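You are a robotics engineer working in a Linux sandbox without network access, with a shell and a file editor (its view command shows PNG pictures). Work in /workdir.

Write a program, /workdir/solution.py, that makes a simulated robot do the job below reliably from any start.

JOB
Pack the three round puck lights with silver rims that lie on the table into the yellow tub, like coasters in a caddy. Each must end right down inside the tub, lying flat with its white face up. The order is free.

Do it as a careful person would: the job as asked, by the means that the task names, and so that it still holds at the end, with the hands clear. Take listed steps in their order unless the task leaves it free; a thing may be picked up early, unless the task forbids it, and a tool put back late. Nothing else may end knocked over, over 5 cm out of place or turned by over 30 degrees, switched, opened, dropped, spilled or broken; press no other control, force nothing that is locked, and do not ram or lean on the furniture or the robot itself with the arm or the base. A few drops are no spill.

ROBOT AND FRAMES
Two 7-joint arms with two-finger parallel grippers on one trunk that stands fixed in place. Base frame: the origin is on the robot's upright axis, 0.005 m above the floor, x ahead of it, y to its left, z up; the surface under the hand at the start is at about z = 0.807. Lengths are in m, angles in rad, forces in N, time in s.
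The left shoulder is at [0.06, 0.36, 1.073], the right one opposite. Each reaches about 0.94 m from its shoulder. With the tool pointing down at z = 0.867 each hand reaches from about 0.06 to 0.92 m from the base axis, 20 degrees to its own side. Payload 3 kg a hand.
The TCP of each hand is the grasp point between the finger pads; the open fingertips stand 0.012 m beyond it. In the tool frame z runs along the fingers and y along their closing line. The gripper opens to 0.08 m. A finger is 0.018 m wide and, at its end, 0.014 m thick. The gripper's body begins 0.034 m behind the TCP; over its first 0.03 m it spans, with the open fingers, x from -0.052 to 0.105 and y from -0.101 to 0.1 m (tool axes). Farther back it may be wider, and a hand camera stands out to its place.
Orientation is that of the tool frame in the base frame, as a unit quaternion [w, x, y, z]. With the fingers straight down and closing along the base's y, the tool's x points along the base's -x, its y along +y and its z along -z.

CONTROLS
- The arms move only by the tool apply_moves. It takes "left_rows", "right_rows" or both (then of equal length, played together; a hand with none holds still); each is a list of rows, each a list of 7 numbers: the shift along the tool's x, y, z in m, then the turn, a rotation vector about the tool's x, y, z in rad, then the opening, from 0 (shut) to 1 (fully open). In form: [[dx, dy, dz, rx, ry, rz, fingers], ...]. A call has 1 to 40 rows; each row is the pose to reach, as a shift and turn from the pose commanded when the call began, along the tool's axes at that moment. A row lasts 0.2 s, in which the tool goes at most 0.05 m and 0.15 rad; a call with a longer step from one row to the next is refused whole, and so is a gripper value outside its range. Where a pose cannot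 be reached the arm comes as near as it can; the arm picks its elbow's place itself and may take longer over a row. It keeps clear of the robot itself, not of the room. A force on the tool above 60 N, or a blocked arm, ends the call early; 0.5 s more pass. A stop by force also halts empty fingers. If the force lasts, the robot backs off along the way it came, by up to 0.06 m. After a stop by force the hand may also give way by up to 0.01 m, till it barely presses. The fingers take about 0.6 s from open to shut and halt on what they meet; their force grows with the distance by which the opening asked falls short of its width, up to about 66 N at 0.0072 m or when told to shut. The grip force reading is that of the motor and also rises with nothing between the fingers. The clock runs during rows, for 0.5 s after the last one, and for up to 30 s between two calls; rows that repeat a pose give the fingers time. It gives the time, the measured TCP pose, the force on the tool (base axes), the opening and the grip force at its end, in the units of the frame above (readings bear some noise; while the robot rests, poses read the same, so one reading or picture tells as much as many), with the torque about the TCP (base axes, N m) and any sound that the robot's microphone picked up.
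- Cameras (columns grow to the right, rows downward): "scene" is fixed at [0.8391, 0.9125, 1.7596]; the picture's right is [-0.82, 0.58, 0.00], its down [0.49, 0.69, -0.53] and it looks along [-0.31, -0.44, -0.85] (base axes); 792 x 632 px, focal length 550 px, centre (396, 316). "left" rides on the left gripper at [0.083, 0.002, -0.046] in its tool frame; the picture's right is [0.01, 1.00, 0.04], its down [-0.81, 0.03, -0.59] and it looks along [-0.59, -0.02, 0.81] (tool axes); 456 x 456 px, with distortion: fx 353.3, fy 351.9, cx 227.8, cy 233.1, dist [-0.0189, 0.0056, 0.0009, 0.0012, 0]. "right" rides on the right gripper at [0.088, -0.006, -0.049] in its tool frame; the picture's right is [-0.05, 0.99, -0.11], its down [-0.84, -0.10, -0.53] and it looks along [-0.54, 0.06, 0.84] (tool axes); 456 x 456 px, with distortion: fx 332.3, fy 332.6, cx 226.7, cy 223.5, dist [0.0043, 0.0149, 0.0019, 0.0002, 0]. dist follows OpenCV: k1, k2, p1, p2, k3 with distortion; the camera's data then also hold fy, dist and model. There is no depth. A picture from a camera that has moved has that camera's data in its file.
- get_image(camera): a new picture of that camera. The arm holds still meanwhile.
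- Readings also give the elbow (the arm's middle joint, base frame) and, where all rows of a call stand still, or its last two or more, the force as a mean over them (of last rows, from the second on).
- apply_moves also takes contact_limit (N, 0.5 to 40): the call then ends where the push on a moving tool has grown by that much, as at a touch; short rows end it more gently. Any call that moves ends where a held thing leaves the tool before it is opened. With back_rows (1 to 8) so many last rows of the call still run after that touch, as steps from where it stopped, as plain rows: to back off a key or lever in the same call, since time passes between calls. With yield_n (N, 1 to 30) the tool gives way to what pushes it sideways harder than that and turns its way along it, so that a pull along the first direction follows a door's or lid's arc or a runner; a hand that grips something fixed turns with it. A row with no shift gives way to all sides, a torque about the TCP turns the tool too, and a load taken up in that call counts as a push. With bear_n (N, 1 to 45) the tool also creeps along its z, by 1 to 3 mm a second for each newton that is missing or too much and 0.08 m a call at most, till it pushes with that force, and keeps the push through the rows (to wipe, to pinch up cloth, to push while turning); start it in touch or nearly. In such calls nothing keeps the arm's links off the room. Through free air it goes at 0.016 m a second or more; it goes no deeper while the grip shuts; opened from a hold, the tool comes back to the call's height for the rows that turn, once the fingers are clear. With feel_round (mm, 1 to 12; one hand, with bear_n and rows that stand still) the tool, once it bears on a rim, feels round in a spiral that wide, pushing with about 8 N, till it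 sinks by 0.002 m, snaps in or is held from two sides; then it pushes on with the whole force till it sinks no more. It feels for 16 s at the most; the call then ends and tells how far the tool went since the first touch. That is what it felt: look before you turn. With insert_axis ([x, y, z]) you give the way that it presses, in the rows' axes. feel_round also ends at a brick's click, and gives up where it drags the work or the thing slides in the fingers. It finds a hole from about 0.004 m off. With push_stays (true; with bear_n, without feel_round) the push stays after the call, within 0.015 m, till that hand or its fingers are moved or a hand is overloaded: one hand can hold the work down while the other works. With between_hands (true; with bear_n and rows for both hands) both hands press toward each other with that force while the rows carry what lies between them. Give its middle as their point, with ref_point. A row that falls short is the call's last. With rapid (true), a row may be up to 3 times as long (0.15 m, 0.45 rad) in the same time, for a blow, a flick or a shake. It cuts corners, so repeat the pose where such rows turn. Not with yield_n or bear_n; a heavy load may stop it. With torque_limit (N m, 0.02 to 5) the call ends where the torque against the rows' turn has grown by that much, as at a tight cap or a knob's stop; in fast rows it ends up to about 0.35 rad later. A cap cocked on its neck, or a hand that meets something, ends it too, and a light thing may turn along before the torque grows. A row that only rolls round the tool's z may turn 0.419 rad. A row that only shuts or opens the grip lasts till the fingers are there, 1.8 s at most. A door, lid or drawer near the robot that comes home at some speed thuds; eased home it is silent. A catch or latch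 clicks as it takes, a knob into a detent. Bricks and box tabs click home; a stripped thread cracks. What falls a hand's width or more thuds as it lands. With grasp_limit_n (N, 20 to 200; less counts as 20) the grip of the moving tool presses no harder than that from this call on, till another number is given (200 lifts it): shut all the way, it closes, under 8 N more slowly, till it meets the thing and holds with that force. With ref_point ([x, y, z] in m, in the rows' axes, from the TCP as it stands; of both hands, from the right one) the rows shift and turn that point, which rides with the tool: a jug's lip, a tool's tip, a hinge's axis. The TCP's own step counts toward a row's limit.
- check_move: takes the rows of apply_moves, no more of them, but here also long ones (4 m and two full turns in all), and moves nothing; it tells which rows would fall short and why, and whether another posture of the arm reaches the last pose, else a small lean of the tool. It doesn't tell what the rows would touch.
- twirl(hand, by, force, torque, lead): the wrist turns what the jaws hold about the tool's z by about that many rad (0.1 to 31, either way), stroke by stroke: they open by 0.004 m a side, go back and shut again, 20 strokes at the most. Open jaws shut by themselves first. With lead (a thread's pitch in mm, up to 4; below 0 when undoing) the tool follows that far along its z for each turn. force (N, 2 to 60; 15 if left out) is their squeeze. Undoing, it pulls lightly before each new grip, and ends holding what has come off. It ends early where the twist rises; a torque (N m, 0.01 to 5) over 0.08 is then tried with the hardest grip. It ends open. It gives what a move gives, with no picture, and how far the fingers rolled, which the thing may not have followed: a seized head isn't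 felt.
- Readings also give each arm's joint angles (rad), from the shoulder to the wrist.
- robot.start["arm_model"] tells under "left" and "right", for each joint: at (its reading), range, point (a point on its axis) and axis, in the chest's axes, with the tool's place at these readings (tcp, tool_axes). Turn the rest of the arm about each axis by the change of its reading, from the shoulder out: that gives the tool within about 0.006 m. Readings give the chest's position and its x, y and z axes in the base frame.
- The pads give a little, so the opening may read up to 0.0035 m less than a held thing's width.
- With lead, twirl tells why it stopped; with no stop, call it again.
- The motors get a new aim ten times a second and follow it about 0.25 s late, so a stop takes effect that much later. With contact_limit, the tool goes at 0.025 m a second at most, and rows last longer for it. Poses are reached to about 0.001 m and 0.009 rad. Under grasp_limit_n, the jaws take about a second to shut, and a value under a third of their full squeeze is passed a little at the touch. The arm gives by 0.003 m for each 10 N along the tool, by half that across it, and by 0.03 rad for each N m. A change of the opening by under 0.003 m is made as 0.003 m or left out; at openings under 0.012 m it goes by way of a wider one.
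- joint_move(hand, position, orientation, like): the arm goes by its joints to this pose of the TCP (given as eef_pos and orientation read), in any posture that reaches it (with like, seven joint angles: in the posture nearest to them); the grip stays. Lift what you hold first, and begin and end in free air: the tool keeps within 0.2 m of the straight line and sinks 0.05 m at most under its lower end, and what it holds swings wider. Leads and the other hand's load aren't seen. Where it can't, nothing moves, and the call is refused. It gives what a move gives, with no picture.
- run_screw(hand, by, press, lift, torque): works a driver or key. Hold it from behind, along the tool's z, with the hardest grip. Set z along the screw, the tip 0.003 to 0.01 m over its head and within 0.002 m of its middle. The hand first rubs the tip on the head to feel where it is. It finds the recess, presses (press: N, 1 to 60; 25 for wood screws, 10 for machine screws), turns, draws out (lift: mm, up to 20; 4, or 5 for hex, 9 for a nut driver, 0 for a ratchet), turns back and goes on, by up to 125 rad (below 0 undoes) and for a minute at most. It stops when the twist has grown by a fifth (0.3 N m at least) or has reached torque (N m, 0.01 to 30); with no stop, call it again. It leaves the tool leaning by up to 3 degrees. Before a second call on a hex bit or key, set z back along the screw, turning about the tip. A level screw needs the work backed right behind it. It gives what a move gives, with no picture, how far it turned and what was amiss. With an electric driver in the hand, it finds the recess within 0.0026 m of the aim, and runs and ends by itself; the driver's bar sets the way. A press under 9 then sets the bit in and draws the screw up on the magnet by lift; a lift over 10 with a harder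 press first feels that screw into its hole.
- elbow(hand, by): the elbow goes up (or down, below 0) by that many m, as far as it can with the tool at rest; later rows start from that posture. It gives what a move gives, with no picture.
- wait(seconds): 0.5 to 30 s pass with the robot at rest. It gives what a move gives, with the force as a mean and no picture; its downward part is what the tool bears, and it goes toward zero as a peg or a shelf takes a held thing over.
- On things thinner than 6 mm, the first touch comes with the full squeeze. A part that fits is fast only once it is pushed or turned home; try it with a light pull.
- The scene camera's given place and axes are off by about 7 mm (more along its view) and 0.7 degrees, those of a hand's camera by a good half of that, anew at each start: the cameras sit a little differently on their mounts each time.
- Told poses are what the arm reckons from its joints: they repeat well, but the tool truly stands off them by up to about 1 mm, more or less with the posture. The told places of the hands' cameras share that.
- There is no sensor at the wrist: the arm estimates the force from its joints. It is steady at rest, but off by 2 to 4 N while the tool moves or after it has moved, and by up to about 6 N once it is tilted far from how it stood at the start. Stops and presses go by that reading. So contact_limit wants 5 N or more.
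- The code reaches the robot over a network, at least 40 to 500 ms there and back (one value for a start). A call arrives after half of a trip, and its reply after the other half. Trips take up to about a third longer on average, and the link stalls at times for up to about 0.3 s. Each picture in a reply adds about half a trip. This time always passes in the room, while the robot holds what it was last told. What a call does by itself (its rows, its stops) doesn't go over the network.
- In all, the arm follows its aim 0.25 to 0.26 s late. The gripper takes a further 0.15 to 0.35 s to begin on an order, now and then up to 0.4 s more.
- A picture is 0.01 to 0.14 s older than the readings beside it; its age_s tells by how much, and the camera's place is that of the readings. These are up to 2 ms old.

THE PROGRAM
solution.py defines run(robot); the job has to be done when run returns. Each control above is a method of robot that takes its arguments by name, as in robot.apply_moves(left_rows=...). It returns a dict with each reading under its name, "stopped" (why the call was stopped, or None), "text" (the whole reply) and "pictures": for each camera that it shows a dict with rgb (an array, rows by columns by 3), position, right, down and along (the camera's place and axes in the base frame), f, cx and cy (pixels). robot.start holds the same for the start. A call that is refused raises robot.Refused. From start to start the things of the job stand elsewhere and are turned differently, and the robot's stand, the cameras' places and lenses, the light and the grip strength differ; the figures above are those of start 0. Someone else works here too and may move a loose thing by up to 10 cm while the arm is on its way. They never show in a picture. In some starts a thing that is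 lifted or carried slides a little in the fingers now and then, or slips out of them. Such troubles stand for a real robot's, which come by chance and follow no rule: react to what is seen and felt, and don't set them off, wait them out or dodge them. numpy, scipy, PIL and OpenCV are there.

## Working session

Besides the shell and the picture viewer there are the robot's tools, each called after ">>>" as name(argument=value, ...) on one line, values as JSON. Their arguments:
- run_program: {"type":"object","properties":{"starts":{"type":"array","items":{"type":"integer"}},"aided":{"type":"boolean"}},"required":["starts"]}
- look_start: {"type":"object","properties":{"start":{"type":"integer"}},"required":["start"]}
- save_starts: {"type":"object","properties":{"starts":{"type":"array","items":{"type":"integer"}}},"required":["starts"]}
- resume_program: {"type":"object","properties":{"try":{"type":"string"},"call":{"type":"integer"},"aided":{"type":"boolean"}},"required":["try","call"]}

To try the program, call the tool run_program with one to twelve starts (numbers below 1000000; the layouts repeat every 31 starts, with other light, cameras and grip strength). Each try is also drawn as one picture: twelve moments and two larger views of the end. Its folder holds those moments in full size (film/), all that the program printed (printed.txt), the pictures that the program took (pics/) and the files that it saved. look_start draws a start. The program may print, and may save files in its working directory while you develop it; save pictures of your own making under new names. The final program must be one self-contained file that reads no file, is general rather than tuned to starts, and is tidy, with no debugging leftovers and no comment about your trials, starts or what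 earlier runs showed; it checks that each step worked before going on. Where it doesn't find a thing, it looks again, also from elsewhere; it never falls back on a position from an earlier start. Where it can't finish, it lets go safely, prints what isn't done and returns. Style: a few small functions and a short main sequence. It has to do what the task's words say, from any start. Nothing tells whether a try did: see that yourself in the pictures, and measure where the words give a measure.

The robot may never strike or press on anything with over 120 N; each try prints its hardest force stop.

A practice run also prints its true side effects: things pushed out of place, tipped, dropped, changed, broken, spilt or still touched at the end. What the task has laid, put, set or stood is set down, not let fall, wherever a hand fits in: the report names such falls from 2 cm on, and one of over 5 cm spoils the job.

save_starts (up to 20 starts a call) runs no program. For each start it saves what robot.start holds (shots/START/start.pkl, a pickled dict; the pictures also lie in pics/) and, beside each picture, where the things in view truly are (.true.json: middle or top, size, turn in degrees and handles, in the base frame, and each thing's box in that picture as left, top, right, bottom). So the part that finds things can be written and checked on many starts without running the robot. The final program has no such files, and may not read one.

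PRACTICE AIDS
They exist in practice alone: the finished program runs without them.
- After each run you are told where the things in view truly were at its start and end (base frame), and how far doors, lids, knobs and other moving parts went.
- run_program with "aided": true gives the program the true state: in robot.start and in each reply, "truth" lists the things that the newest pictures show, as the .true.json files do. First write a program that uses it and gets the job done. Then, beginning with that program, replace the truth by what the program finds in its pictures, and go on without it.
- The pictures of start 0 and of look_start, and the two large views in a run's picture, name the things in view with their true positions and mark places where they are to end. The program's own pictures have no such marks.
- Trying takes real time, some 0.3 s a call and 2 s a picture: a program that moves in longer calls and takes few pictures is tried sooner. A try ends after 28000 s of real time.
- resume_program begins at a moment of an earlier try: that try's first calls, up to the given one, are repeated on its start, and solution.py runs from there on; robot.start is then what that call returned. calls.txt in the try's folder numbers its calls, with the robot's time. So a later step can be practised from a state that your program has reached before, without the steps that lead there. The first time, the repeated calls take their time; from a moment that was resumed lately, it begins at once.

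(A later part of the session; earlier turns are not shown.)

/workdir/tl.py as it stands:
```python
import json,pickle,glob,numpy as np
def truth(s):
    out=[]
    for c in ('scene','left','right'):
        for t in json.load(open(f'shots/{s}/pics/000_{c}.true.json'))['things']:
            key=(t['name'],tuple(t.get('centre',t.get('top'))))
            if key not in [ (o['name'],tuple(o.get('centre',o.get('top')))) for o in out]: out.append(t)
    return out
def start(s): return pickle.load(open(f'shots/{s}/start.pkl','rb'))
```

```bash
cd /workdir; grep -v -E '^(right_|chest)' runs/003_start6/printed.txt | sed 's/np.float64//g' | cut -c1-900 | head -60; ls runs/003_start6 runs/003_start6/pics; head -20 runs/003_start6/calls.txt | cut -c1-200
```

```text
<class 'list'> [{'name': 'puck light', 'centre': [0.466, 0.259, 0.828], 'size': [0.067, 0.067, 0.012], 'yaw': -9.0, 'tilt': 0, 'foot_top_z': [0.821, 0.834]}, {'name': 'spare pot', 'top': [0.518, 0.505, 0.825], 'size': [0.06, 0.06], 'yaw': 155.0}]
{'stopped': None, 'text': 'left hand would fall short: row 1 (row 1: the arm is stretched; short by 0.323 m and 0.0 rad; no clear posture reaches the last pose from here)', 'left hand would fall short': 'row 1 (row 1: the arm is stretched; short by 0.323 m and 0.0 rad; no clear posture reaches the last pose from here)', 'truth': [{'name': 'puck light', 'centre': [0.466, 0.259, 0.828], 'size': [0.067, 0.067, 0.012], 'yaw': -9.0, 'tilt': 0, 'foot_top_z': [0.821, 0.834]}, {'name': 'spare pot', 'top': [0.518, 0.505, 0.825], 'size': [0.06, 0.06], 'yaw': 155.0}, {'name': 'puck light', 'centre': [0.381, 0.638, 0.828], 'size': [0.067, 0.067, 0.012], 'yaw': 51.0, 'tilt': 0, 'foot_top_z': [0.821, 0.834]}, {'name': 'puck light', 'centre': [0.478, 0.719, 0.828], 'size': [0.067, 0.067, 0.012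], 'yaw': -134.0, 'tilt': 0, 'foot_top_z': [0.821, 0.834]}, {'name': 'yellow tub', 'centre': [0.518, 0.505, 0.8
{'stopped': None, 'text': 'every row is in reach', 'every row is in reach': '', 'truth': [{'name': 'puck light', 'centre': [0.466, 0.259, 0.828], 'size': [0.067, 0.067, 0.012], 'yaw': -9.0, 'tilt': 0, 'foot_top_z': [0.821, 0.834]}, {'name': 'spare pot', 'top': [0.518, 0.505, 0.825], 'size': [0.06, 0.06], 'yaw': 155.0}, {'name': 'puck light', 'centre': [0.381, 0.638, 0.828], 'size': [0.067, 0.067, 0.012], 'yaw': 51.0, 'tilt': 0, 'foot_top_z': [0.821, 0.834]}, {'name': 'puck light', 'centre': [0.478, 0.719, 0.828], 'size': [0.067, 0.067, 0.012], 'yaw': -134.0, 'tilt': 0, 'foot_top_z': [0.821, 0.834]}, {'name': 'yellow tub', 'centre': [0.518, 0.505, 0.855], 'size': [0.096, 0.093, 0.067], 'yaw': 155.0, 'tilt': 0, 'foot_top_z': [0.822, 0.889]}, {'name': 'foam packing block', 'centre': [0.619, 0.061, 0.84], 'corners': [[0.658, 0.024, 0.849], [0.64, 0.111, 0.84], [0.58, 0.099, 0.831], [0.598, 0
2.7 [(0.466), (0.259), 0.942] [0.4656, 0.2589, 0.9418] [-1.5, -0.4, 0.8] 0.0801 0.0 None []
{'stopped': None, 'text': 'taken', 'taken': ''}
4.1 [(0.466), (0.259), 0.872] [0.4657, 0.2589, 0.8729] [-0.6, 0.1, 0.5] 0.0801 0.1 None []
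5.8 [(0.466), (0.259), 0.838] [0.4659, 0.2586, 0.8376] [0.0, 0.1, -0.1] 0.0801 0.0 None []
7.5 None [0.4659, 0.2587, 0.8376] [-0.2, 0.2, 0.0] 0.0655 20.8 None []
t: 7.5
left_eef_pos: [0.4659, 0.2587, 0.8376]
left_orientation: [-0.003, -0.003, 1.0, -0.001]
left_force: [-0.2, 0.2, 0.0]
left_mean force: [0.02, 0.2, -0.06]
left_wrist_torque: [0.02, -0.19, -0.04]
left_opening: 0.0655
left_finger_force: 20.8
left_joint angles: [-0.154, 0.133, 0.372, 2.662, -0.126, 0.363, 0.339]
left_elbow: [0.181, 0.3491, 1.376]
left joints allow a turn about the tool's z of: [4.712, -1.745]
9.0 [(0.466), (0.259), 0.9390000000000001] [0.4662, 0.2594, 0.9391] [-0.4, 0.9, -0.5] 0.0655 20.7 None []
11.9 [(0.518), (0.505), 0.9390000000000001] [0.5178, 0.5046, 0.9396] [-0.1, -1.2, 0.4] 0.0655 20.7 None []
13.8 [(0.518), (0.505), 0.909] [0.5182, 0.5055, 0.9091] [-0.5, 1.0, 0.4] 0.0655 20.9 None []
16.0 [(0.518), (0.505), 0.859] [0.5188, 0.506, 0.9018] [0.1, 1.3, 1.8] 0.0655 20.5 stopped in row 7 (left hand): the force on the tool changed by as much as was asked; the commanded pose now lies on the row's line, as far along as the tool got []
[{'name': 'puck light', 'centre': [0.519, 0.506, 0.892], 'size': [0.067, 0.067, 0.012], 'yaw': -10.0, 'tilt': 0, 'foot_top_z': [0.885, 0.898]}, {'name': 'puck light', 'centre': [0.381, 0.638, 0.828], 'size': [0.067, 0.067, 0.012], 'yaw': 51.0, 'tilt': 0, 'foot_top_z': [0.821, 0.834]}, {'name': 'puck light', 'centre': [0.478, 0.719, 0.828], 'size': [0.067, 0.067, 0.012], 'yaw': -134.0, 'tilt': 0, 'foot_top_z': [0.821, 0.834]}, {'name': 'yellow tub', 'centre': [0.519, 0.505, 0.855], 'size': [0.096, 0.093, 0.067], 'yaw': 155.0, 'tilt': 0, 'foot_top_z': [0.822, 0.889]}]
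18.4 None [0.5182, 0.5055, 0.9018] [-0.1, 1.4, 1.2] 0.0703 0.1 None []
t: 18.4
left_eef_pos: [0.5182, 0.5055, 0.9018]
left_orientation: [0.0, 0.0, 1.0, 0.001]
left_force: [-0.1, 1.4, 1.2]
left_mean force: [-0.15, 1.43, 1.41]
left_wrist_torque: [-0.09, -0.09, -0.12]
left_opening: 0.0703
left_finger_force: 0.1
left_joint angles: [-0.386, 0.086, 0.077, 2.463, -0.014, 0.593, -0.297]
left_elbow: [0.1628, 0.395, 1.3809]
left joints allow a turn about the tool's z of: [3.316, -2.269]
19.7 [(0.518), (0.505), 0.9490000000000001] [0.5173, 0.5051, 0.9489] [0.0, -1.5, 1.1] 0.0703 0.2 None []
[{'name': 'puck light', 'centre': [0.522, 0.507, 0.832], 'size': [0.067, 0.067, 0.012], 'yaw': -9.0, 'tilt': 0, 'foot_top_z': [0.825, 0.838]}, {'name': 'puck light', 'centre': [0.381, 0.638, 0.828], 'size': [0.067, 0.067, 0.012], 'yaw': 51.0, 'tilt': 0, 'foot_top_z': [0.821, 0.834]}, {'name': 'puck light', 'centre': [0.478, 0.719, 0.828], 'size': [0.067, 0.067, 0.012], 'yaw': -134.0, 'tilt': 0, 'foot_top_z': [0.821, 0.834]}, {'name': 'yellow tub', 'centre': [0.519, 0.505, 0.855], 'size': [0.096, 0.093, 0.067], 'yaw': 155.0, 'tilt': 0, 'foot_top_z': [0.822, 0.889]}]
21.6 [(0.381), (0.638), 0.942] [0.3811, 0.6377, 0.9406] [-0.2, -0.4, 2.2] 0.0801 0.1 None []
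23.0 [(0.381), (0.638), 0.872] [0.3812, 0.6383, 0.872] [-0.4, -0.4, 2.5] 0.0801 0.1 None []
24.7 [(0.381), (0.638), 0.838] [0.381, 0.6385, 0.8375] [0.5, -1.1, 1.8] 0.0801 0.1 None []
26.5 None [0.381, 0.6385, 0.8376] [0.5, -1.0, 1.8] 0.0655 21.3 None []
28.1 [(0.381), (0.638), 0.9390000000000001] [0.3804, 0.6381, 0.9397] [-0.7, -0.3, 1.2] 0.0655 21.7 None []
30.5 [(0.518), (0.505), 0.9390000000000001] [0.5176, 0.5056, 0.939] [1.8, 0.9, 0.6] 0.0655 20.9 None []
32.4 [(0.518), (0.505), 0.909] [0.5189, 0.5045, 0.9089] [-0.2, 0.6, 0.7] 0.0655 21.0 None []
34.6 [(0.518), (0.505), 0.859] [0.5196, 0.5048, 0.9019] [-0.4, 0.7, 2.6] 0.0655 21.0 stopped in row 7 (left hand): the force on the tool changed by as much as was asked; the commanded pose now lies on the row's line, as far along as the tool got []
[{'name': 'puck light', 'centre': [0.522, 0.507, 0.832], 'size': [0.067, 0.067, 0.012], 'yaw': -9.0, 'tilt': 0, 'foot_top_z': [0.825, 0.838]}, {'name': 'puck light', 'centre': [0.52, 0.505, 0.892], 'size': [0.067, 0.067, 0.012], 'yaw': 50.0, 'tilt': 0, 'foot_top_z': [0.885, 0.898]}, {'name': 'puck light', 'centre': [0.478, 0.719, 0.828], 'size': [0.067, 0.067, 0.012], 'yaw': -134.0, 'tilt': 0, 'foot_top_z': [0.821, 0.834]}, {'name': 'yellow tub', 'centre': [0.519, 0.505, 0.855], 'size': [0.096, 0.093, 0.067], 'yaw': 155.0, 'tilt': 0, 'foot_top_z': [0.822, 0.889]}]
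37.1 None [0.5185, 0.5045, 0.9019] [-1.1, 0.3, 2.0] 0.0703 0.1 None []
t: 37.1
left_eef_pos: [0.5185, 0.5045, 0.9019]
left_orientation: [0.0, 0.002, 1.0, 0.0]
left_force: [-1.1, 0.3, 2.0]
left_mean force: [-0.89, 0.32, 2.08]
left_wrist_torque: [0.01, -0.18, -0.05]
left_opening: 0.0703
left_finger_force: 0.1
left_joint angles: [-0.346, 0.086, 0.04, 2.461, -0.007, 0.593, -0.304]
left_elbow: [0.1642, 0.394, 1.3808]
left joints allow a turn about the tool's z of: [3.316, -2.269]
38.2 [(0.518), (0.505), 0.9490000000000001] [0.5179, 0.5045, 0.9483] [-1.1, -0.1, 0.2] 0.0703 0.1 None []
runs/003_start6:
calls.txt
film
film.png
pics
printed.txt
solution.py

runs/003_start6/pics:
000_left.json
000_left.png
000_right.json
000_right.png
000_scene.json
000_scene.png
004_left.json
004_left.png
006_left.json
006_left.png
010_left.json
010_left.png
014_left.json
014_left.png
016_left.json
016_left.png
018_left.json
018_left.png
019_scene.json
019_scene.png
022_left.json
022_left.png
025_left.json
025_left.png
027_left.json
027_left.png
030_left.json
030_left.png
034_left.json
034_left.png
036_left.json
036_left.png
039_left.json
039_left.png
040_scene.json
040_scene.png
043_left.json
043_left.png
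046_left.json
046_left.png
048_left.json
048_left.png
052_left.json
052_left.png
055_left.json
055_left.png
057_left.json
057_left.png
060_left.json
060_left.png
061_scene.json
061_scene.png
064_left.json
064_left.png
1 0.1 s check_move
2 0.3 s check_move
3 2.7 s apply_moves
4 2.9 s get_image
5 4.1 s apply_moves
6 4.2 s get_image
7 5.8 s apply_moves
8 7.5 s apply_moves
9 7.7 s get_image
10 9.0 s apply_moves
11 11.9 s apply_moves
12 12.0 s get_image
13 13.8 s apply_moves
14 13.9 s get_image
15 16.0 s apply_moves
16 16.2 s get_image
17 16.4 s get_image
18 18.4 s apply_moves
19 19.7 s apply_moves
20 19.9 s get_image
```

View /workdir/runs/003_start6/film.png

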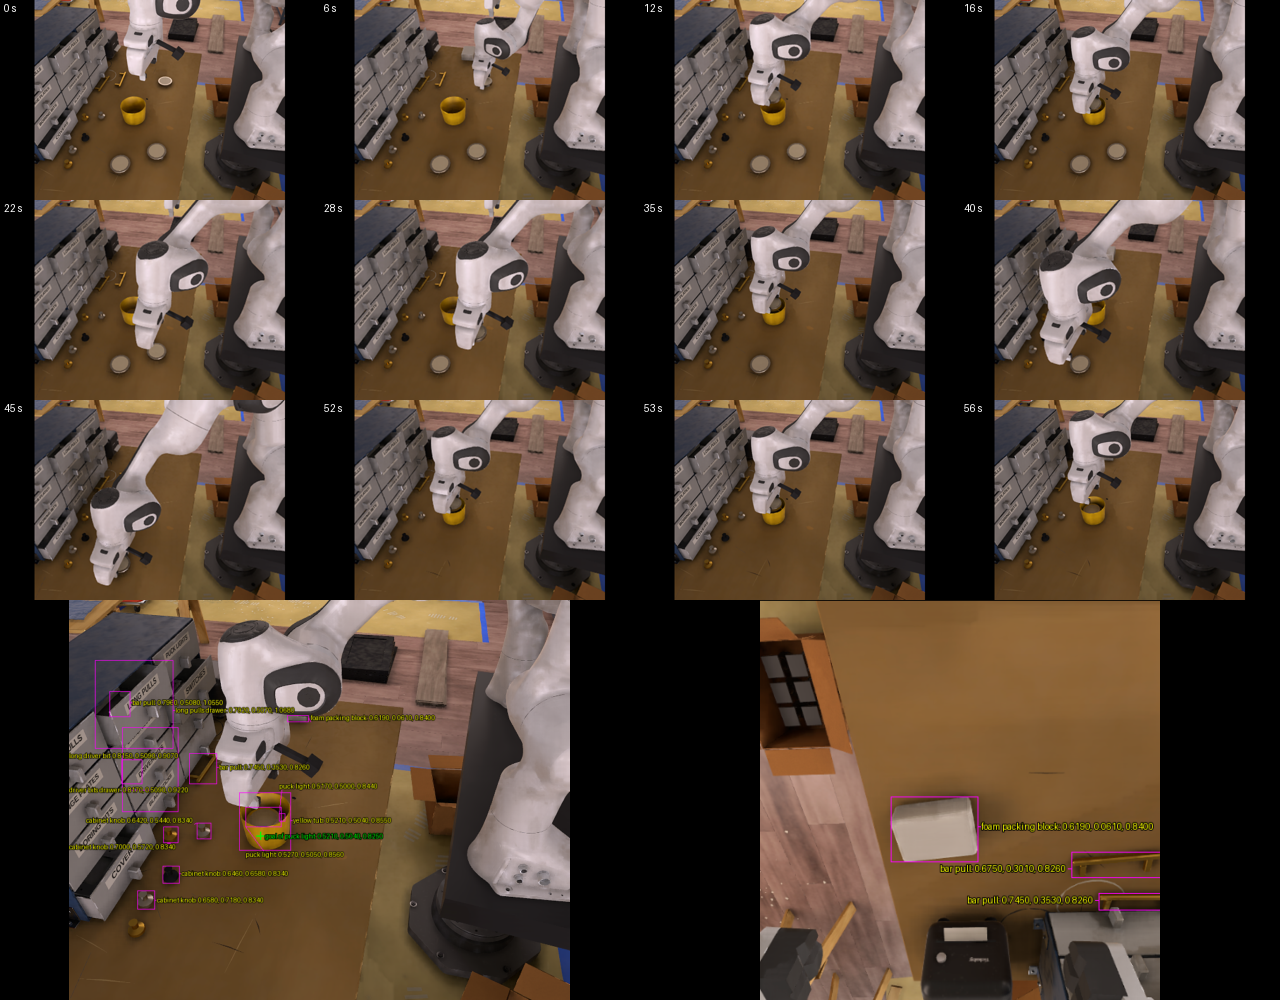

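```bash
cd /workdir; cat > mont.py <<'E'
import sys,cv2,numpy as np
def mont(files,out,cols=4,size=456):
    ims=[]
    for f in files:
        im=cv2.imread(f) if isinstance(f,str) else f
        s=size/max(im.shape[:2]); im=cv2.resize(im,None,fx=s,fy=s,interpolation=cv2.INTER_AREA if s<1 else cv2.INTER_CUBIC)
        t=np.zeros((size,size,3),np.uint8); t[:im.shape[0],:im.shape[1]]=im[:size,:size]
        if isinstance(f,str): cv2.putText(t,f.split('/')[-1],(3,14),0,.5,(0,0,255),1)
        ims.append(t)
    while len(ims)%cols: ims.append(ims[0]*0)
    cv2.imwrite(out,np.vstack([np.hstack(ims[i:i+cols]) for i in range(0,len(ims),cols)]))
if __name__=='__main__': mont(sys.argv[4:],sys.argv[1],int(sys.argv[2]),int(sys.argv[3]))
E
cd runs/003_start6/pics; python3 ../../../mont.py ../../../v/m.png 3 456 004_left.png 006_left.png 010_left.png 014_left.png 016_left.png 018_left.png 022_left.png 043_left.png 064_left.png
```

```text
(no output)
```

View /workdir/v/m.png

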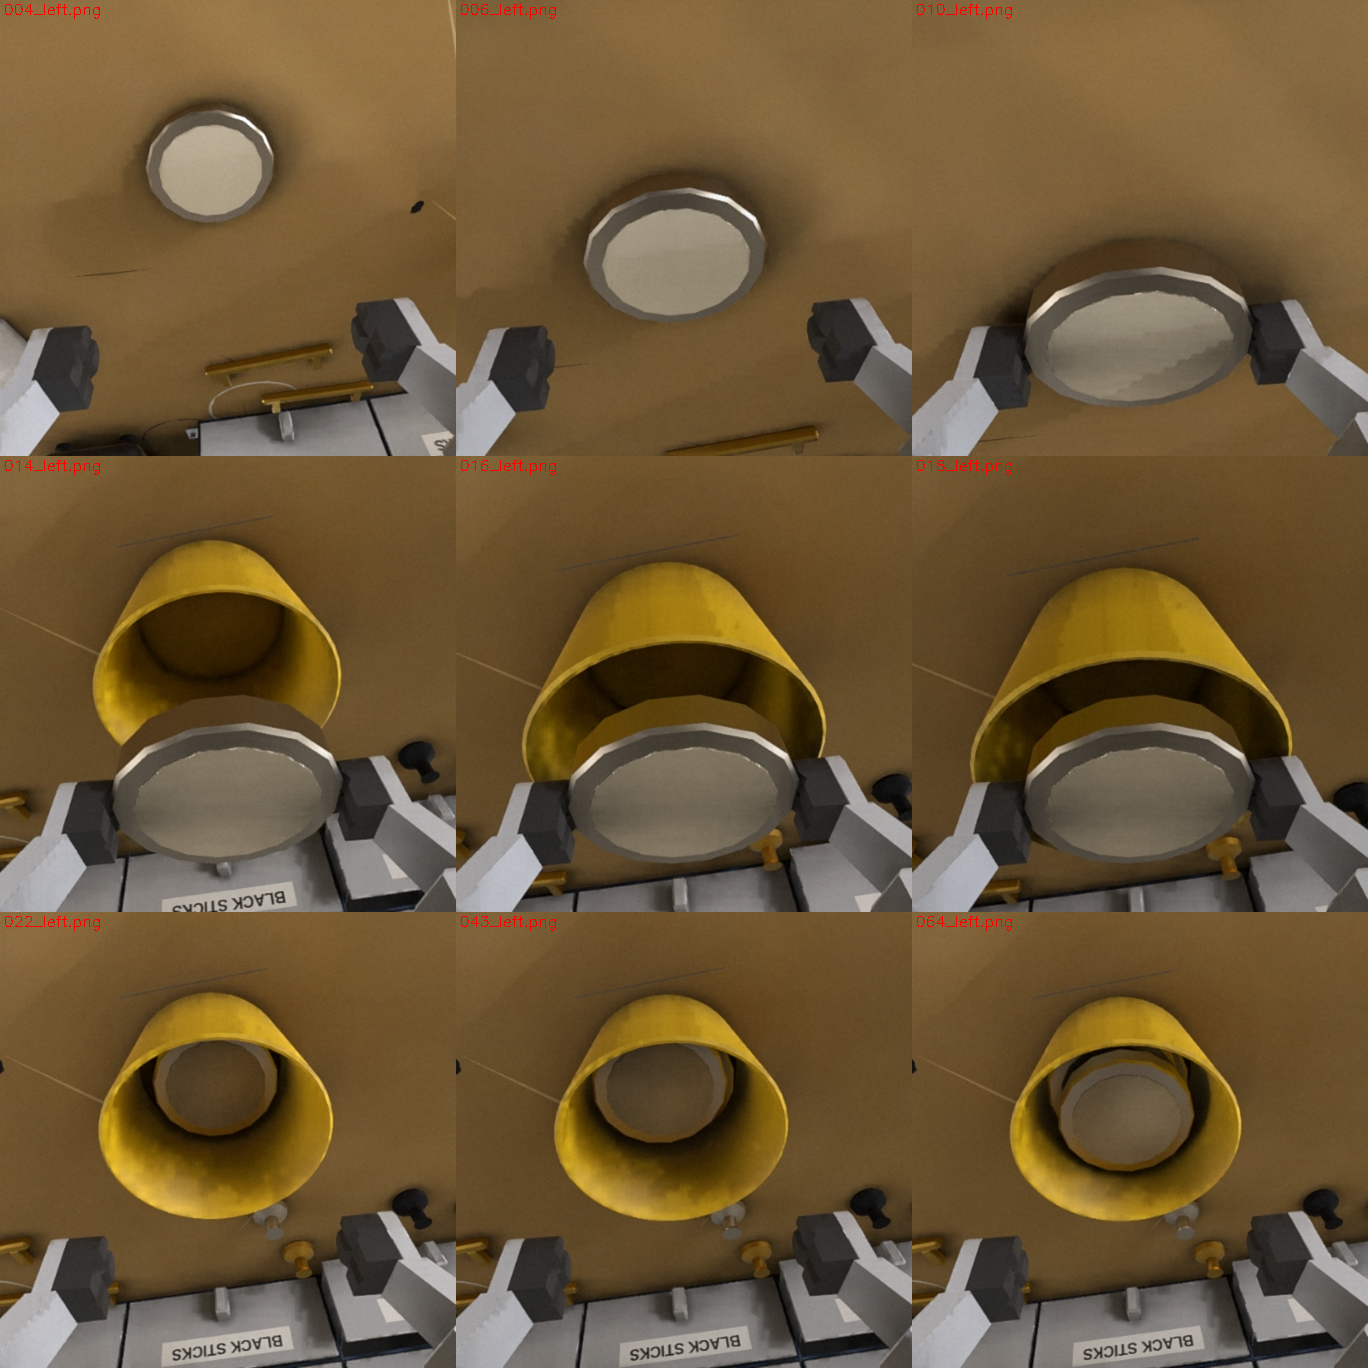

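>>> save_starts(starts=[31,32,33,34,35,36,37,38,39,40,41,42,43,44,45,46,47,48,49,50])

```text
shots/31: start.pkl, pics/000_scene.true.json, pics/000_right.true.json, pics/000_left.true.json
shots/32: start.pkl, pics/000_scene.true.json, pics/000_right.true.json, pics/000_left.true.json
shots/33: start.pkl, pics/000_scene.true.json, pics/000_right.true.json, pics/000_left.true.json
shots/34: start.pkl, pics/000_scene.true.json, pics/000_right.true.json, pics/000_left.true.json
shots/35: start.pkl, pics/000_scene.true.json, pics/000_right.true.json, pics/000_left.true.json
shots/36: start.pkl, pics/000_scene.true.json, pics/000_right.true.json, pics/000_left.true.json
shots/37: start.pkl, pics/000_scene.true.json, pics/000_right.true.json, pics/000_left.true.json
shots/38: start.pkl, pics/000_scene.true.json, pics/000_right.true.json, pics/000_left.true.json
shots/39: start.pkl, pics/000_scene.true.json, pics/000_right.true.json, pics/000_left.true.json
shots/40: start.pkl, pics/000_scene.true.json, pics/000_right.true.json, pics/000_left.true.json
shots/41: start.pkl, pics/000_scene.true.json, pics/000_right.true.json, pics/000_left.true.json
shots/42: start.pkl, pics/000_scene.true.json, pics/000_right.true.json, pics/000_left.true.json
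shots/43: start.pkl, pics/000_scene.true.json, pics/000_right.true.json, pics/000_left.true.json
shots/44: start.pkl, pics/000_scene.true.json, pics/000_right.true.json, pics/000_left.true.json
shots/45: start.pkl, pics/000_scene.true.json, pics/000_right.true.json, pics/000_left.true.json
shots/46: start.pkl, pics/000_scene.true.json, pics/000_right.true.json, pics/000_left.true.json
shots/47: start.pkl, pics/000_scene.true.json, pics/000_right.true.json, pics/000_left.true.json
shots/48: start.pkl, pics/000_scene.true.json, pics/000_right.true.json, pics/000_left.true.json
shots/49: start.pkl, pics/000_scene.true.json, pics/000_right.true.json, pics/000_left.true.json
shots/50: start.pkl, pics/000_scene.true.json, pics/000_right.true.json, pics/000_left.true.json
```

>>> save_starts(starts=[51,52,53,54,55,56,57,58,59,60,61,62,63,64,65,66,67,68,69,70])

```text
shots/51: start.pkl, pics/000_scene.true.json, pics/000_right.true.json, pics/000_left.true.json
shots/52: start.pkl, pics/000_scene.true.json, pics/000_right.true.json, pics/000_left.true.json
shots/53: start.pkl, pics/000_scene.true.json, pics/000_right.true.json, pics/000_left.true.json
shots/54: start.pkl, pics/000_scene.true.json, pics/000_right.true.json, pics/000_left.true.json
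shots/55: start.pkl, pics/000_scene.true.json, pics/000_right.true.json, pics/000_left.true.json
shots/56: start.pkl, pics/000_scene.true.json, pics/000_right.true.json, pics/000_left.true.json
shots/57: start.pkl, pics/000_scene.true.json, pics/000_right.true.json, pics/000_left.true.json
shots/58: start.pkl, pics/000_scene.true.json, pics/000_right.true.json, pics/000_left.true.json
shots/59: start.pkl, pics/000_scene.true.json, pics/000_right.true.json, pics/000_left.true.json
shots/60: start.pkl, pics/000_scene.true.json, pics/000_right.true.json, pics/000_left.true.json
shots/61: start.pkl, pics/000_scene.true.json, pics/000_right.true.json, pics/000_left.true.json
shots/62: start.pkl, pics/000_scene.true.json, pics/000_right.true.json, pics/000_left.true.json
shots/63: start.pkl, pics/000_scene.true.json, pics/000_right.true.json, pics/000_left.true.json
shots/64: start.pkl, pics/000_scene.true.json, pics/000_right.true.json, pics/000_left.true.json
shots/65: start.pkl, pics/000_scene.true.json, pics/000_right.true.json, pics/000_left.true.json
shots/66: start.pkl, pics/000_scene.true.json, pics/000_right.true.json, pics/000_left.true.json
shots/67: start.pkl, pics/000_scene.true.json, pics/000_right.true.json, pics/000_left.true.json
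shots/68: start.pkl, pics/000_scene.true.json, pics/000_right.true.json, pics/000_left.true.json
shots/69: start.pkl, pics/000_scene.true.json, pics/000_right.true.json, pics/000_left.true.json
shots/70: start.pkl, pics/000_scene.true.json, pics/000_right.true.json, pics/000_left.true.json
```

>>> save_starts(starts=[71,72,73,74,75,76,77,78,79,80,81,82,83,84,85,86,87,88,89,90])

```text
shots/71: start.pkl, pics/000_scene.true.json, pics/000_right.true.json, pics/000_left.true.json
shots/72: start.pkl, pics/000_scene.true.json, pics/000_right.true.json, pics/000_left.true.json
shots/73: start.pkl, pics/000_scene.true.json, pics/000_right.true.json, pics/000_left.true.json
shots/74: start.pkl, pics/000_scene.true.json, pics/000_right.true.json, pics/000_left.true.json
shots/75: start.pkl, pics/000_scene.true.json, pics/000_right.true.json, pics/000_left.true.json
shots/76: start.pkl, pics/000_scene.true.json, pics/000_right.true.json, pics/000_left.true.json
shots/77: start.pkl, pics/000_scene.true.json, pics/000_right.true.json, pics/000_left.true.json
shots/78: start.pkl, pics/000_scene.true.json, pics/000_right.true.json, pics/000_left.true.json
shots/79: start.pkl, pics/000_scene.true.json, pics/000_right.true.json, pics/000_left.true.json
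shots/80: start.pkl, pics/000_scene.true.json, pics/000_right.true.json, pics/000_left.true.json
shots/81: start.pkl, pics/000_scene.true.json, pics/000_right.true.json, pics/000_left.true.json
shots/82: start.pkl, pics/000_scene.true.json, pics/000_right.true.json, pics/000_left.true.json
shots/83: start.pkl, pics/000_scene.true.json, pics/000_right.true.json, pics/000_left.true.json
shots/84: start.pkl, pics/000_scene.true.json, pics/000_right.true.json, pics/000_left.true.json
shots/85: start.pkl, pics/000_scene.true.json, pics/000_right.true.json, pics/000_left.true.json
shots/86: start.pkl, pics/000_scene.true.json, pics/000_right.true.json, pics/000_left.true.json
shots/87: start.pkl, pics/000_scene.true.json, pics/000_right.true.json, pics/000_left.true.json
shots/88: start.pkl, pics/000_scene.true.json, pics/000_right.true.json, pics/000_left.true.json
shots/89: start.pkl, pics/000_scene.true.json, pics/000_right.true.json, pics/000_left.true.json
shots/90: start.pkl, pics/000_scene.true.json, pics/000_right.true.json, pics/000_left.true.json
```

```bash
cd /workdir; python3 - <<'E'
from tl import *
names={}
for s in sorted(range(91),key=lambda s:(s%31,s)):
    T=truth(s)
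    for t in T: names.setdefault(t['name'],t)
    P=[t for t in T if t['name']=='puck light']; tub=[t for t in T if t['name'] in('yellow tub','spare pot')]
    tc=np.array(tub[0].get('centre',tub[0].get('top'))) if tub else None
    D=[t for t in T if 'drawer' in t['name'] and 'handles' in t]
    out=f"{s} n{len(P)} d{P[0].get('size',[0])[0]} z{P[0]['centre'][2]} tilt{max(p.get('tilt',99) for p in P)} "
    if D:
        d=D[0]; ax=np.array(d['axis']); h=np.array(d['handles'][0])-ax*d['now']
        out+=' handle dist '+' '.join('%.2f'%((np.array(p['centre'])-h)@ax) for p in P)+(' tub %.2f'%((tc-h)@ax) if tub else '')
    if tub:
        sh=np.array([[.06,.36],[.06,-.36]])
        out+=' | tubdist %.3f'%min(np.linalg.norm(np.array(p['centre'][:2])-tc[:2]) for p in P)
        out+=' reach '+' '.join('%.2f'%min(max(np.linalg.norm(np.array(p['centre'][:2])-a),np.linalg.norm(tc[:2]-a)) for a in sh) for p in P)
    if s%31<3: out+=str([p['centre'][:2] for p in P])
    print(out)
print([(n,t.get('size')) for n,t in names.items() if 'drawer' not in n])
E
```

```text
0 n3 d0.069 z0.813 tilt0  handle dist 0.07 0.18 0.05 tub 0.33 | tubdist 0.313 reach 0.63 0.58 0.79[[0.666, 0.175], [0.496, 0.743], [0.613, 0.918]]
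31 n3 d0.069 z0.813 tilt0  handle dist 0.07 0.18 0.05 tub 0.33 | tubdist 0.314 reach 0.63 0.58 0.78[[0.666, 0.176], [0.495, 0.743], [0.612, 0.918]]
62 n3 d0.069 z0.813 tilt0  handle dist 0.07 0.18 0.05 tub 0.33 | tubdist 0.314 reach 0.63 0.58 0.78[[0.666, 0.176], [0.495, 0.743], [0.612, 0.918]]
1 n3 d0.068 z0.83 tilt0  handle dist 0.34 0.12 0.19 tub 0.36 | tubdist 0.250 reach 0.62 0.83 0.82[[0.355, -0.186], [0.829, 0.058], [0.871, 0.225]]
32 n3 d0.068 z0.83 tilt0  handle dist 0.34 0.12 0.19 tub 0.36 | tubdist 0.250 reach 0.62 0.83 0.82[[0.355, -0.186], [0.829, 0.059], [0.871, 0.225]]
63 n3 d0.068 z0.83 tilt0  handle dist 0.34 0.12 0.19 tub 0.36 | tubdist 0.250 reach 0.62 0.83 0.82[[0.355, -0.186], [0.829, 0.058], [0.871, 0.225]]
2 n3 d0.072 z0.936 tilt0  handle dist 0.37 0.36 0.33 tub 0.41 | tubdist 0.177 reach 0.44 0.44 0.63[[0.419, 0.11], [0.431, 0.592], [0.463, 0.843]]
33 n3 d0.072 z0.936 tilt0  | tubdist 0.178 reach 0.44 0.44 0.63[[0.419, 0.11], [0.431, 0.592], [0.463, 0.843]]
64 n3 d0.072 z0.936 tilt0  handle dist 0.37 0.36 0.33 tub 0.41 | tubdist 0.177 reach 0.44 0.44 0.63[[0.419, 0.11], [0.431, 0.592], [0.463, 0.843]]
3 n3 d0.069 z0.819 tilt0  handle dist 0.36 0.12 0.19 tub 0.38 | tubdist 0.138 reach 0.56 0.75 0.87
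34 n3 d0.069 z0.819 tilt0  handle dist 0.36 0.12 0.19 tub 0.38 | tubdist 0.138 reach 0.56 0.75 0.87
65 n3 d0.069 z0.819 tilt0  handle dist 0.36 0.12 0.19 tub 0.38 | tubdist 0.138 reach 0.56 0.75 0.87
4 n3 d0.071 z0.829 tilt0  | tubdist 0.133 reach 0.73 0.47 0.63
35 n3 d0.071 z0.829 tilt0  | tubdist 0.133 reach 0.73 0.47 0.63
66 n3 d0.071 z0.829 tilt0  | tubdist 0.133 reach 0.73 0.47 0.63
5 n3 d0.072 z0.937 tilt0  handle dist 0.39 0.44 0.37 tub 0.21 | tubdist 0.200 reach 0.55 0.55 0.55
36 n3 d0.072 z0.937 tilt0  handle dist 0.39 0.44 0.37 tub 0.21 | tubdist 0.200 reach 0.55 0.55 0.55
67 n3 d0.072 z0.937 tilt0  handle dist 0.39 0.44 0.37 tub 0.21 | tubdist 0.200 reach 0.55 0.55 0.55
6 n3 d0.067 z0.828 tilt0  handle dist 0.30 0.34 0.24 tub 0.22 | tubdist 0.191 reach 0.48 0.48 0.55
37 n3 d0.067 z0.828 tilt0  handle dist 0.29 0.34 0.24 tub 0.22 | tubdist 0.191 reach 0.48 0.48 0.55
68 n3 d0.067 z0.828 tilt0  handle dist 0.30 0.34 0.24 tub 0.22 | tubdist 0.191 reach 0.48 0.48 0.55
7 n3 d0.063 z0.831 tilt0  handle dist 0.39 0.40 0.21 tub 0.39 | tubdist 0.157 reach 0.50 0.71 0.85
38 n3 d0.063 z0.831 tilt0  handle dist 0.39 0.40 0.21
69 n3 d0.063 z0.831 tilt0  handle dist 0.39 0.40 0.21 tub 0.39 | tubdist 0.157 reach 0.50 0.71 0.85
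8 n3 d0.07 z0.86 tilt0  handle dist 0.13 0.39 0.10 tub 0.29 | tubdist 0.148 reach 0.65 0.39 0.66
39 n3 d0.07 z0.86 tilt0  handle dist 0.13 0.39 0.10 tub 0.29 | tubdist 0.148 reach 0.65 0.39 0.66
70 n3 d0.07 z0.86 tilt0  handle dist 0.13 0.39 0.10 tub 0.29 | tubdist 0.148 reach 0.65 0.39 0.66
9 n3 d0.069 z0.819 tilt0  handle dist 0.21 0.27 0.35 tub 0.30 | tubdist 0.168 reach 0.56 0.78 0.77
40 n3 d0.069 z0.819 tilt0  handle dist 0.21 0.27 0.35 tub 0.30 | tubdist 0.168 reach 0.56 0.78 0.77
71 n3 d0.069 z0.819 tilt0  handle dist 0.21 0.27 0.35 tub 0.30 | tubdist 0.167 reach 0.56 0.78 0.77
10 n3 d0.071 z0.955 tilt0  handle dist 0.37 0.33 0.47 tub 0.13 | tubdist 0.294 reach 0.67 0.67 0.67
41 n3 d0.071 z0.955 tilt0  | tubdist 0.294 reach 0.67 0.67 0.67
72 n3 d0.071 z0.955 tilt0  | tubdist 0.294 reach 0.67 0.67 0.67
11 n3 d0.061 z0.84 tilt0  handle dist 0.39 0.36 0.12 tub 0.35 | tubdist 0.179 reach 0.56 0.60 0.88
42 n3 d0.061 z0.84 tilt0  handle dist 0.39 0.36 0.12 tub 0.35 | tubdist 0.179 reach 0.56 0.60 0.88
73 n3 d0.061 z0.84 tilt0  handle dist 0.39 0.36 0.12 tub 0.35 | tubdist 0.180 reach 0.56 0.60 0.87
12 n3 d0.062 z0.838 tilt0  | tubdist 0.291 reach 0.61 0.48 0.75
43 n3 d0.062 z0.838 tilt0  | tubdist 0.291 reach 0.61 0.48 0.75
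74 n3 d0.062 z0.838 tilt0  | tubdist 0.291 reach 0.61 0.48 0.75
13 n3 d0.063 z0.855 tilt0  handle dist 0.41 0.40 0.30 tub 0.42 | tubdist 0.146 reach 0.49 0.64 0.79
44 n3 d0.063 z0.855 tilt0  handle dist 0.41 0.40 0.30 tub 0.42 | tubdist 0.146 reach 0.49 0.64 0.79
75 n3 d0.063 z0.855 tilt0  handle dist 0.41 0.40 0.30 tub 0.42 | tubdist 0.146 reach 0.49 0.64 0.79
14 n3 d0.071 z0.936 tilt0  handle dist 0.19 0.32 0.15 tub 0.45 | tubdist 0.169 reach 0.51 0.45 0.67
45 n3 d0.071 z0.936 tilt0  handle dist 0.19 0.32 0.15 tub 0.45 | tubdist 0.168 reach 0.51 0.45 0.67
76 n3 d0.071 z0.936 tilt0  handle dist 0.19 0.32 0.15 tub 0.45 | tubdist 0.169 reach 0.51 0.45 0.67
15 n3 d0.07 z0.922 tilt0  handle dist 0.44 0.41 0.10 tub 0.26 | tubdist 0.173 reach 0.46 0.46 0.61
46 n3 d0.07 z0.922 tilt0  handle dist 0.47 0.44 0.13 tub 0.29 | tubdist 0.173 reach 0.46 0.46 0.61
77 n3 d0.07 z0.922 tilt0  handle dist 0.47 0.44 0.13 tub 0.29 | tubdist 0.173 reach 0.46 0.46 0.61
16 n3 d0.073 z0.935 tilt0  handle dist 0.28 0.11 0.20 tub 0.32 | tubdist 0.250 reach 0.57 0.61 0.63
47 n3 d0.073 z0.935 tilt0  handle dist 0.28 0.11 0.20 tub 0.32 | tubdist 0.250 reach 0.57 0.61 0.63
78 n3 d0.073 z0.935 tilt0  handle dist 0.28 0.11 0.20 tub 0.32 | tubdist 0.250 reach 0.57 0.61 0.63
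17 n3 d0.07 z0.924 tilt0  | tubdist 0.200 reach 0.74 0.75 0.86
48 n3 d0.07 z0.924 tilt0  handle dist 0.15 0.28 0.31 tub 0.42 | tubdist 0.200 reach 0.74 0.75 0.86
79 n3 d0.07 z0.924 tilt0  handle dist 0.15 0.28 0.31 tub 0.42 | tubdist 0.200 reach 0.74 0.75 0.86
18 n3 d0.067 z0.912 tilt0  | tubdist 0.329 reach 0.64 0.34 0.46
49 n3 d0.067 z0.912 tilt0  handle dist 0.33 0.47 0.33 tub 0.42 | tubdist 0.329 reach 0.64 0.34 0.46
80 n3 d0.067 z0.912 tilt0  | tubdist 0.329 reach 0.64 0.34 0.46
19 n3 d0.075 z0.956 tilt0  handle dist 0.39 0.45 0.23 tub 0.32 | tubdist 0.283 reach 0.45 0.37 0.66
50 n3 d0.075 z0.956 tilt0  handle dist 0.39 0.45 0.23 tub 0.32 | tubdist 0.283 reach 0.45 0.37 0.66
81 n3 d0.075 z0.956 tilt0  handle dist 0.39 0.45 0.23 tub 0.32 | tubdist 0.283 reach 0.45 0.37 0.66
20 n3 d0.069 z0.913 tilt0  handle dist 0.41 0.30 0.44 tub 0.40 | tubdist 0.143 reach 0.35 0.62 0.47
51 n3 d0.069 z0.913 tilt0  handle dist 0.41 0.31 0.45 tub 0.40 | tubdist 0.143 reach 0.35 0.62 0.47
82 n3 d0.069 z0.913 tilt0  handle dist 0.41 0.31 0.45 tub 0.40 | tubdist 0.143 reach 0.35 0.62 0.47
21 n3 d0.062 z0.828 tilt0  handle dist 0.40 0.39 0.37 tub 0.18 | tubdist 0.240 reach 0.68 0.74 0.87
52 n3 d0.062 z0.828 tilt0  handle dist 0.40 0.39 0.37 tub 0.18 | tubdist 0.240 reach 0.68 0.74 0.87
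83 n3 d0.062 z0.828 tilt0  handle dist 0.40 0.39 0.37 tub 0.18 | tubdist 0.240 reach 0.68 0.74 0.87
22 n3 d0.061 z0.825 tilt0  handle dist 0.30 0.30 0.38 tub 0.24 | tubdist 0.190 reach 0.60 0.70 0.75
53 n3 d0.061 z0.825 tilt0  handle dist 0.30 0.30 0.38 tub 0.24 | tubdist 0.190 reach 0.60 0.70 0.75
84 n3 d0.061 z0.825 tilt0  handle dist 0.30 0.30 0.38 tub 0.24 | tubdist 0.189 reach 0.60 0.70 0.75
23 n3 d0.069 z0.945 tilt0  handle dist 0.30 0.30 0.05 tub 0.44 | tubdist 0.175 reach 0.56 0.34 0.63
54 n3 d0.069 z0.945 tilt0  handle dist 0.30 0.30 0.05 tub 0.44 | tubdist 0.175 reach 0.56 0.34 0.63
85 n3 d0.069 z0.945 tilt0  handle dist 0.30 0.30 0.05 tub 0.44 | tubdist 0.175 reach 0.56 0.34 0.63
24 n3 d0.068 z0.818 tilt0  handle dist 0.38 0.35 0.33 tub 0.39 | tubdist 0.118 reach 0.53 0.60 0.77
55 n3 d0.068 z0.818 tilt0  handle dist 0.38 0.35 0.32 tub 0.39 | tubdist 0.118 reach 0.53 0.60 0.77
86 n3 d0.068 z0.818 tilt0  handle dist 0.38 0.35 0.33 tub 0.39 | tubdist 0.118 reach 0.53 0.60 0.77
25 n3 d0.066 z0.847 tilt0  handle dist 0.26 0.32 0.29 tub 0.37 | tubdist 0.279 reach 0.55 0.74 0.88
56 n3 d0.066 z0.847 tilt0  handle dist 0.26 0.32 0.29
87 n3 d0.066 z0.847 tilt0  handle dist 0.26 0.32 0.29 tub 0.37 | tubdist 0.279 reach 0.55 0.74 0.88
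26 n3 d0.068 z0.919 tilt0  handle dist 0.40 0.07 0.42 tub 0.42 | tubdist 0.187 reach 0.58 0.92 0.63
57 n3 d0.068 z0.919 tilt0  handle dist 0.40 0.07 0.42 tub 0.42 | tubdist 0.187 reach 0.58 0.92 0.63
88 n3 d0.068 z0.919 tilt0  handle dist 0.40 0.07 0.42 tub 0.42 | tubdist 0.187 reach 0.58 0.92 0.63
27 n3 d0.063 z0.842 tilt0  handle dist 0.33 0.30 0.41 tub 0.20 | tubdist 0.249 reach 0.65 0.73 0.73
58 n3 d0.063 z0.842 tilt0  handle dist 0.33 0.30 0.41 tub 0.20 | tubdist 0.249 reach 0.65 0.73 0.73
89 n3 d0.063 z0.842 tilt0  handle dist 0.33 0.29 0.40 tub 0.20 | tubdist 0.249 reach 0.65 0.73 0.73
28 n3 d0.069 z0.94 tilt0  handle dist 0.36 0.46 0.29 tub 0.36 | tubdist 0.170 reach 0.44 0.35 0.61
59 n3 d0.069 z0.94 tilt0  handle dist 0.36 0.46 0.29 tub 0.36 | tubdist 0.169 reach 0.44 0.35 0.61
90 n3 d0.069 z0.94 tilt0  handle dist 0.36 0.46 0.29 tub 0.36 | tubdist 0.169 reach 0.44 0.35 0.61
29 n3 d0.061 z0.819 tilt0  handle dist 0.39 0.17 0.31 tub 0.30 | tubdist 0.136 reach 0.46 0.58 0.58
60 n3 d0.061 z0.819 tilt0  handle dist 0.39 0.17 0.31 tub 0.30 | tubdist 0.136 reach 0.46 0.58 0.58
30 n3 d0.069 z0.918 tilt0  handle dist 0.28 0.31 0.35 tub 0.19 | tubdist 0.324 reach 0.58 0.51 0.59
61 n3 d0.069 z0.918 tilt0  handle dist 0.28 0.31 0.35 tub 0.19 | tubdist 0.324 reach 0.58 0.51 0.59
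[('puck light', [0.069, 0.069, 0.013]), ('spare pot', [0.061, 0.061]), ('yellow tub', [0.098, 0.096, 0.069]), ('foam packing block', None), ('bar pull', [0.148, 0.032, 0.009]), ('label printer power button', None), ('cabinet knob', [0.029, 0.029, 0.024]), ('label printer', [0.12, 0.157, 0.12]), ('corner block', [0.073, 0.073, 0.018]), ('spare light switch', [0.101, 0.032, 0.024]), ('concealed hinge', [0.038, 0.061, 0.013]), ('sixteenth concealed hinge arm', None), ('fifteenth concealed hinge arm', None), ('twelfth concealed hinge arm', None), ('eleventh concealed hinge arm', None), ('fourteenth concealed hinge arm', None), ('tenth concealed hinge arm', None), ('eighth concealed hinge arm', None), ('seventh concealed hinge arm', None), ('long driver bit', [0.095, 0.007, 0.007]), ('magnetic catch', [0.046, 0.016, 0.015]), ('wire nut', [0.016, 0.016, 0.028]), ('angle bracket', [0.04, 0.03, 0.04]), ('rubber door stop', [0.033, 0.033, 0.022]), ('wax filler stick', [0.078, 0.014, 0.014])]
```

```bash
cd /workdir; python3 - <<'E'
from tl import *
np.set_printoptions(precision=3,suppress=True)
P=[];A=[];H=[]
for s in range(91):
    st=start(s); z0=[t for t in truth(s) if t['name']=='puck light'][0]['foot_top_z'][0]
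    for c in('left','right'):
        p=st['pictures'][c]; M=np.diag([-1,1,-1])
        P.append(M@(np.array(p['position'])-st[c+'_eef_pos'])); A.append(M@np.array(p['along'])); H.append(st[c+'_eef_pos'][2]-z0)
        assert abs(st[c+'_orientation'][2])>.999
P=np.array(P);A=np.array(A)
print(P.min(0),P.max(0),P.mean(0),P.std(0));print(A.min(0),A.max(0),A.mean(0)); print(min(H),max(H))
for s in (0,31,62,23,54,85,26,57,88):
    T=truth(s); print(s,[(t['name'][:9],t['now'],t['handles'][0]) for t in T if 'drawer' in t['name'] and 'handles' in t and t['now']>.002])
import cv2
ims=[]
for s in (23,54,85,26,57,88,0,31,62):
    st=start(s); p=st['pictures']['scene']; im=p['rgb']
    T=[t for t in truth(s) if t['name']=='puck light']
    t=max(T,key=lambda t:t['centre'][0] if s%31 else t['centre'][1])
    d=np.array(t['centre'])+[0,0,.05]-p['position']; u=p['cx']+p['f']*(d@p['right'])/(d@p['along']); v=p['cy']+p['f']*(d@p['down'])/(d@p['along'])
    ims.append(cv2.getRectSubPix(im,(220,220),(u,v))[...,::-1].copy())
from mont import mont
mont(ims,'v/m.png',3,400)
E
```

```text
[ 0.083 -0.007 -0.054] [ 0.097  0.006 -0.041] [ 0.09 -0.   -0.05] [0.003 0.003 0.002]
[-0.634 -0.071  0.772] [-0.486  0.067  0.873] [-0.561  0.005  0.825]
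0.23709999999999998 0.35850000000000015
0 [('long pull', 0.0253, [0.677, 0.487, 1.05]), ('corner bl', 0.0258, [0.676, 0.487, 0.978]), ('switches ', 0.0259, [0.694, 0.304, 0.978])]
31 [('long pull', 0.0253, [0.677, 0.487, 1.05]), ('switches ', 0.0259, [0.693, 0.305, 0.978]), ('corner bl', 0.0258, [0.676, 0.487, 0.978])]
62 [('long pull', 0.0253, [0.677, 0.487, 1.05]), ('corner bl', 0.0258, [0.676, 0.487, 0.978]), ('switches ', 0.0259, [0.693, 0.305, 0.978])]
23 [('puck ligh', 0.0279, [0.684, 0.098, 1.22]), ('long pull', 0.0279, [0.666, 0.309, 1.22])]
54 [('puck ligh', 0.0279, [0.684, 0.098, 1.22])]
85 [('puck ligh', 0.0279, [0.684, 0.098, 1.22]), ('long pull', 0.0279, [0.666, 0.309, 1.22])]
26 [('blue part', 0.0286, [0.712, -0.255, 1.022]), ('blue part', 0.0297, [0.711, -0.254, 0.94]), ('long pull', 0.0257, [0.846, -0.099, 1.186])]
57 [('blue part', 0.0286, [0.712, -0.255, 1.022]), ('blue part', 0.0297, [0.711, -0.254, 0.94]), ('long pull', 0.0257, [0.846, -0.099, 1.186])]
88 [('blue part', 0.0286, [0.712, -0.255, 1.022])]
```

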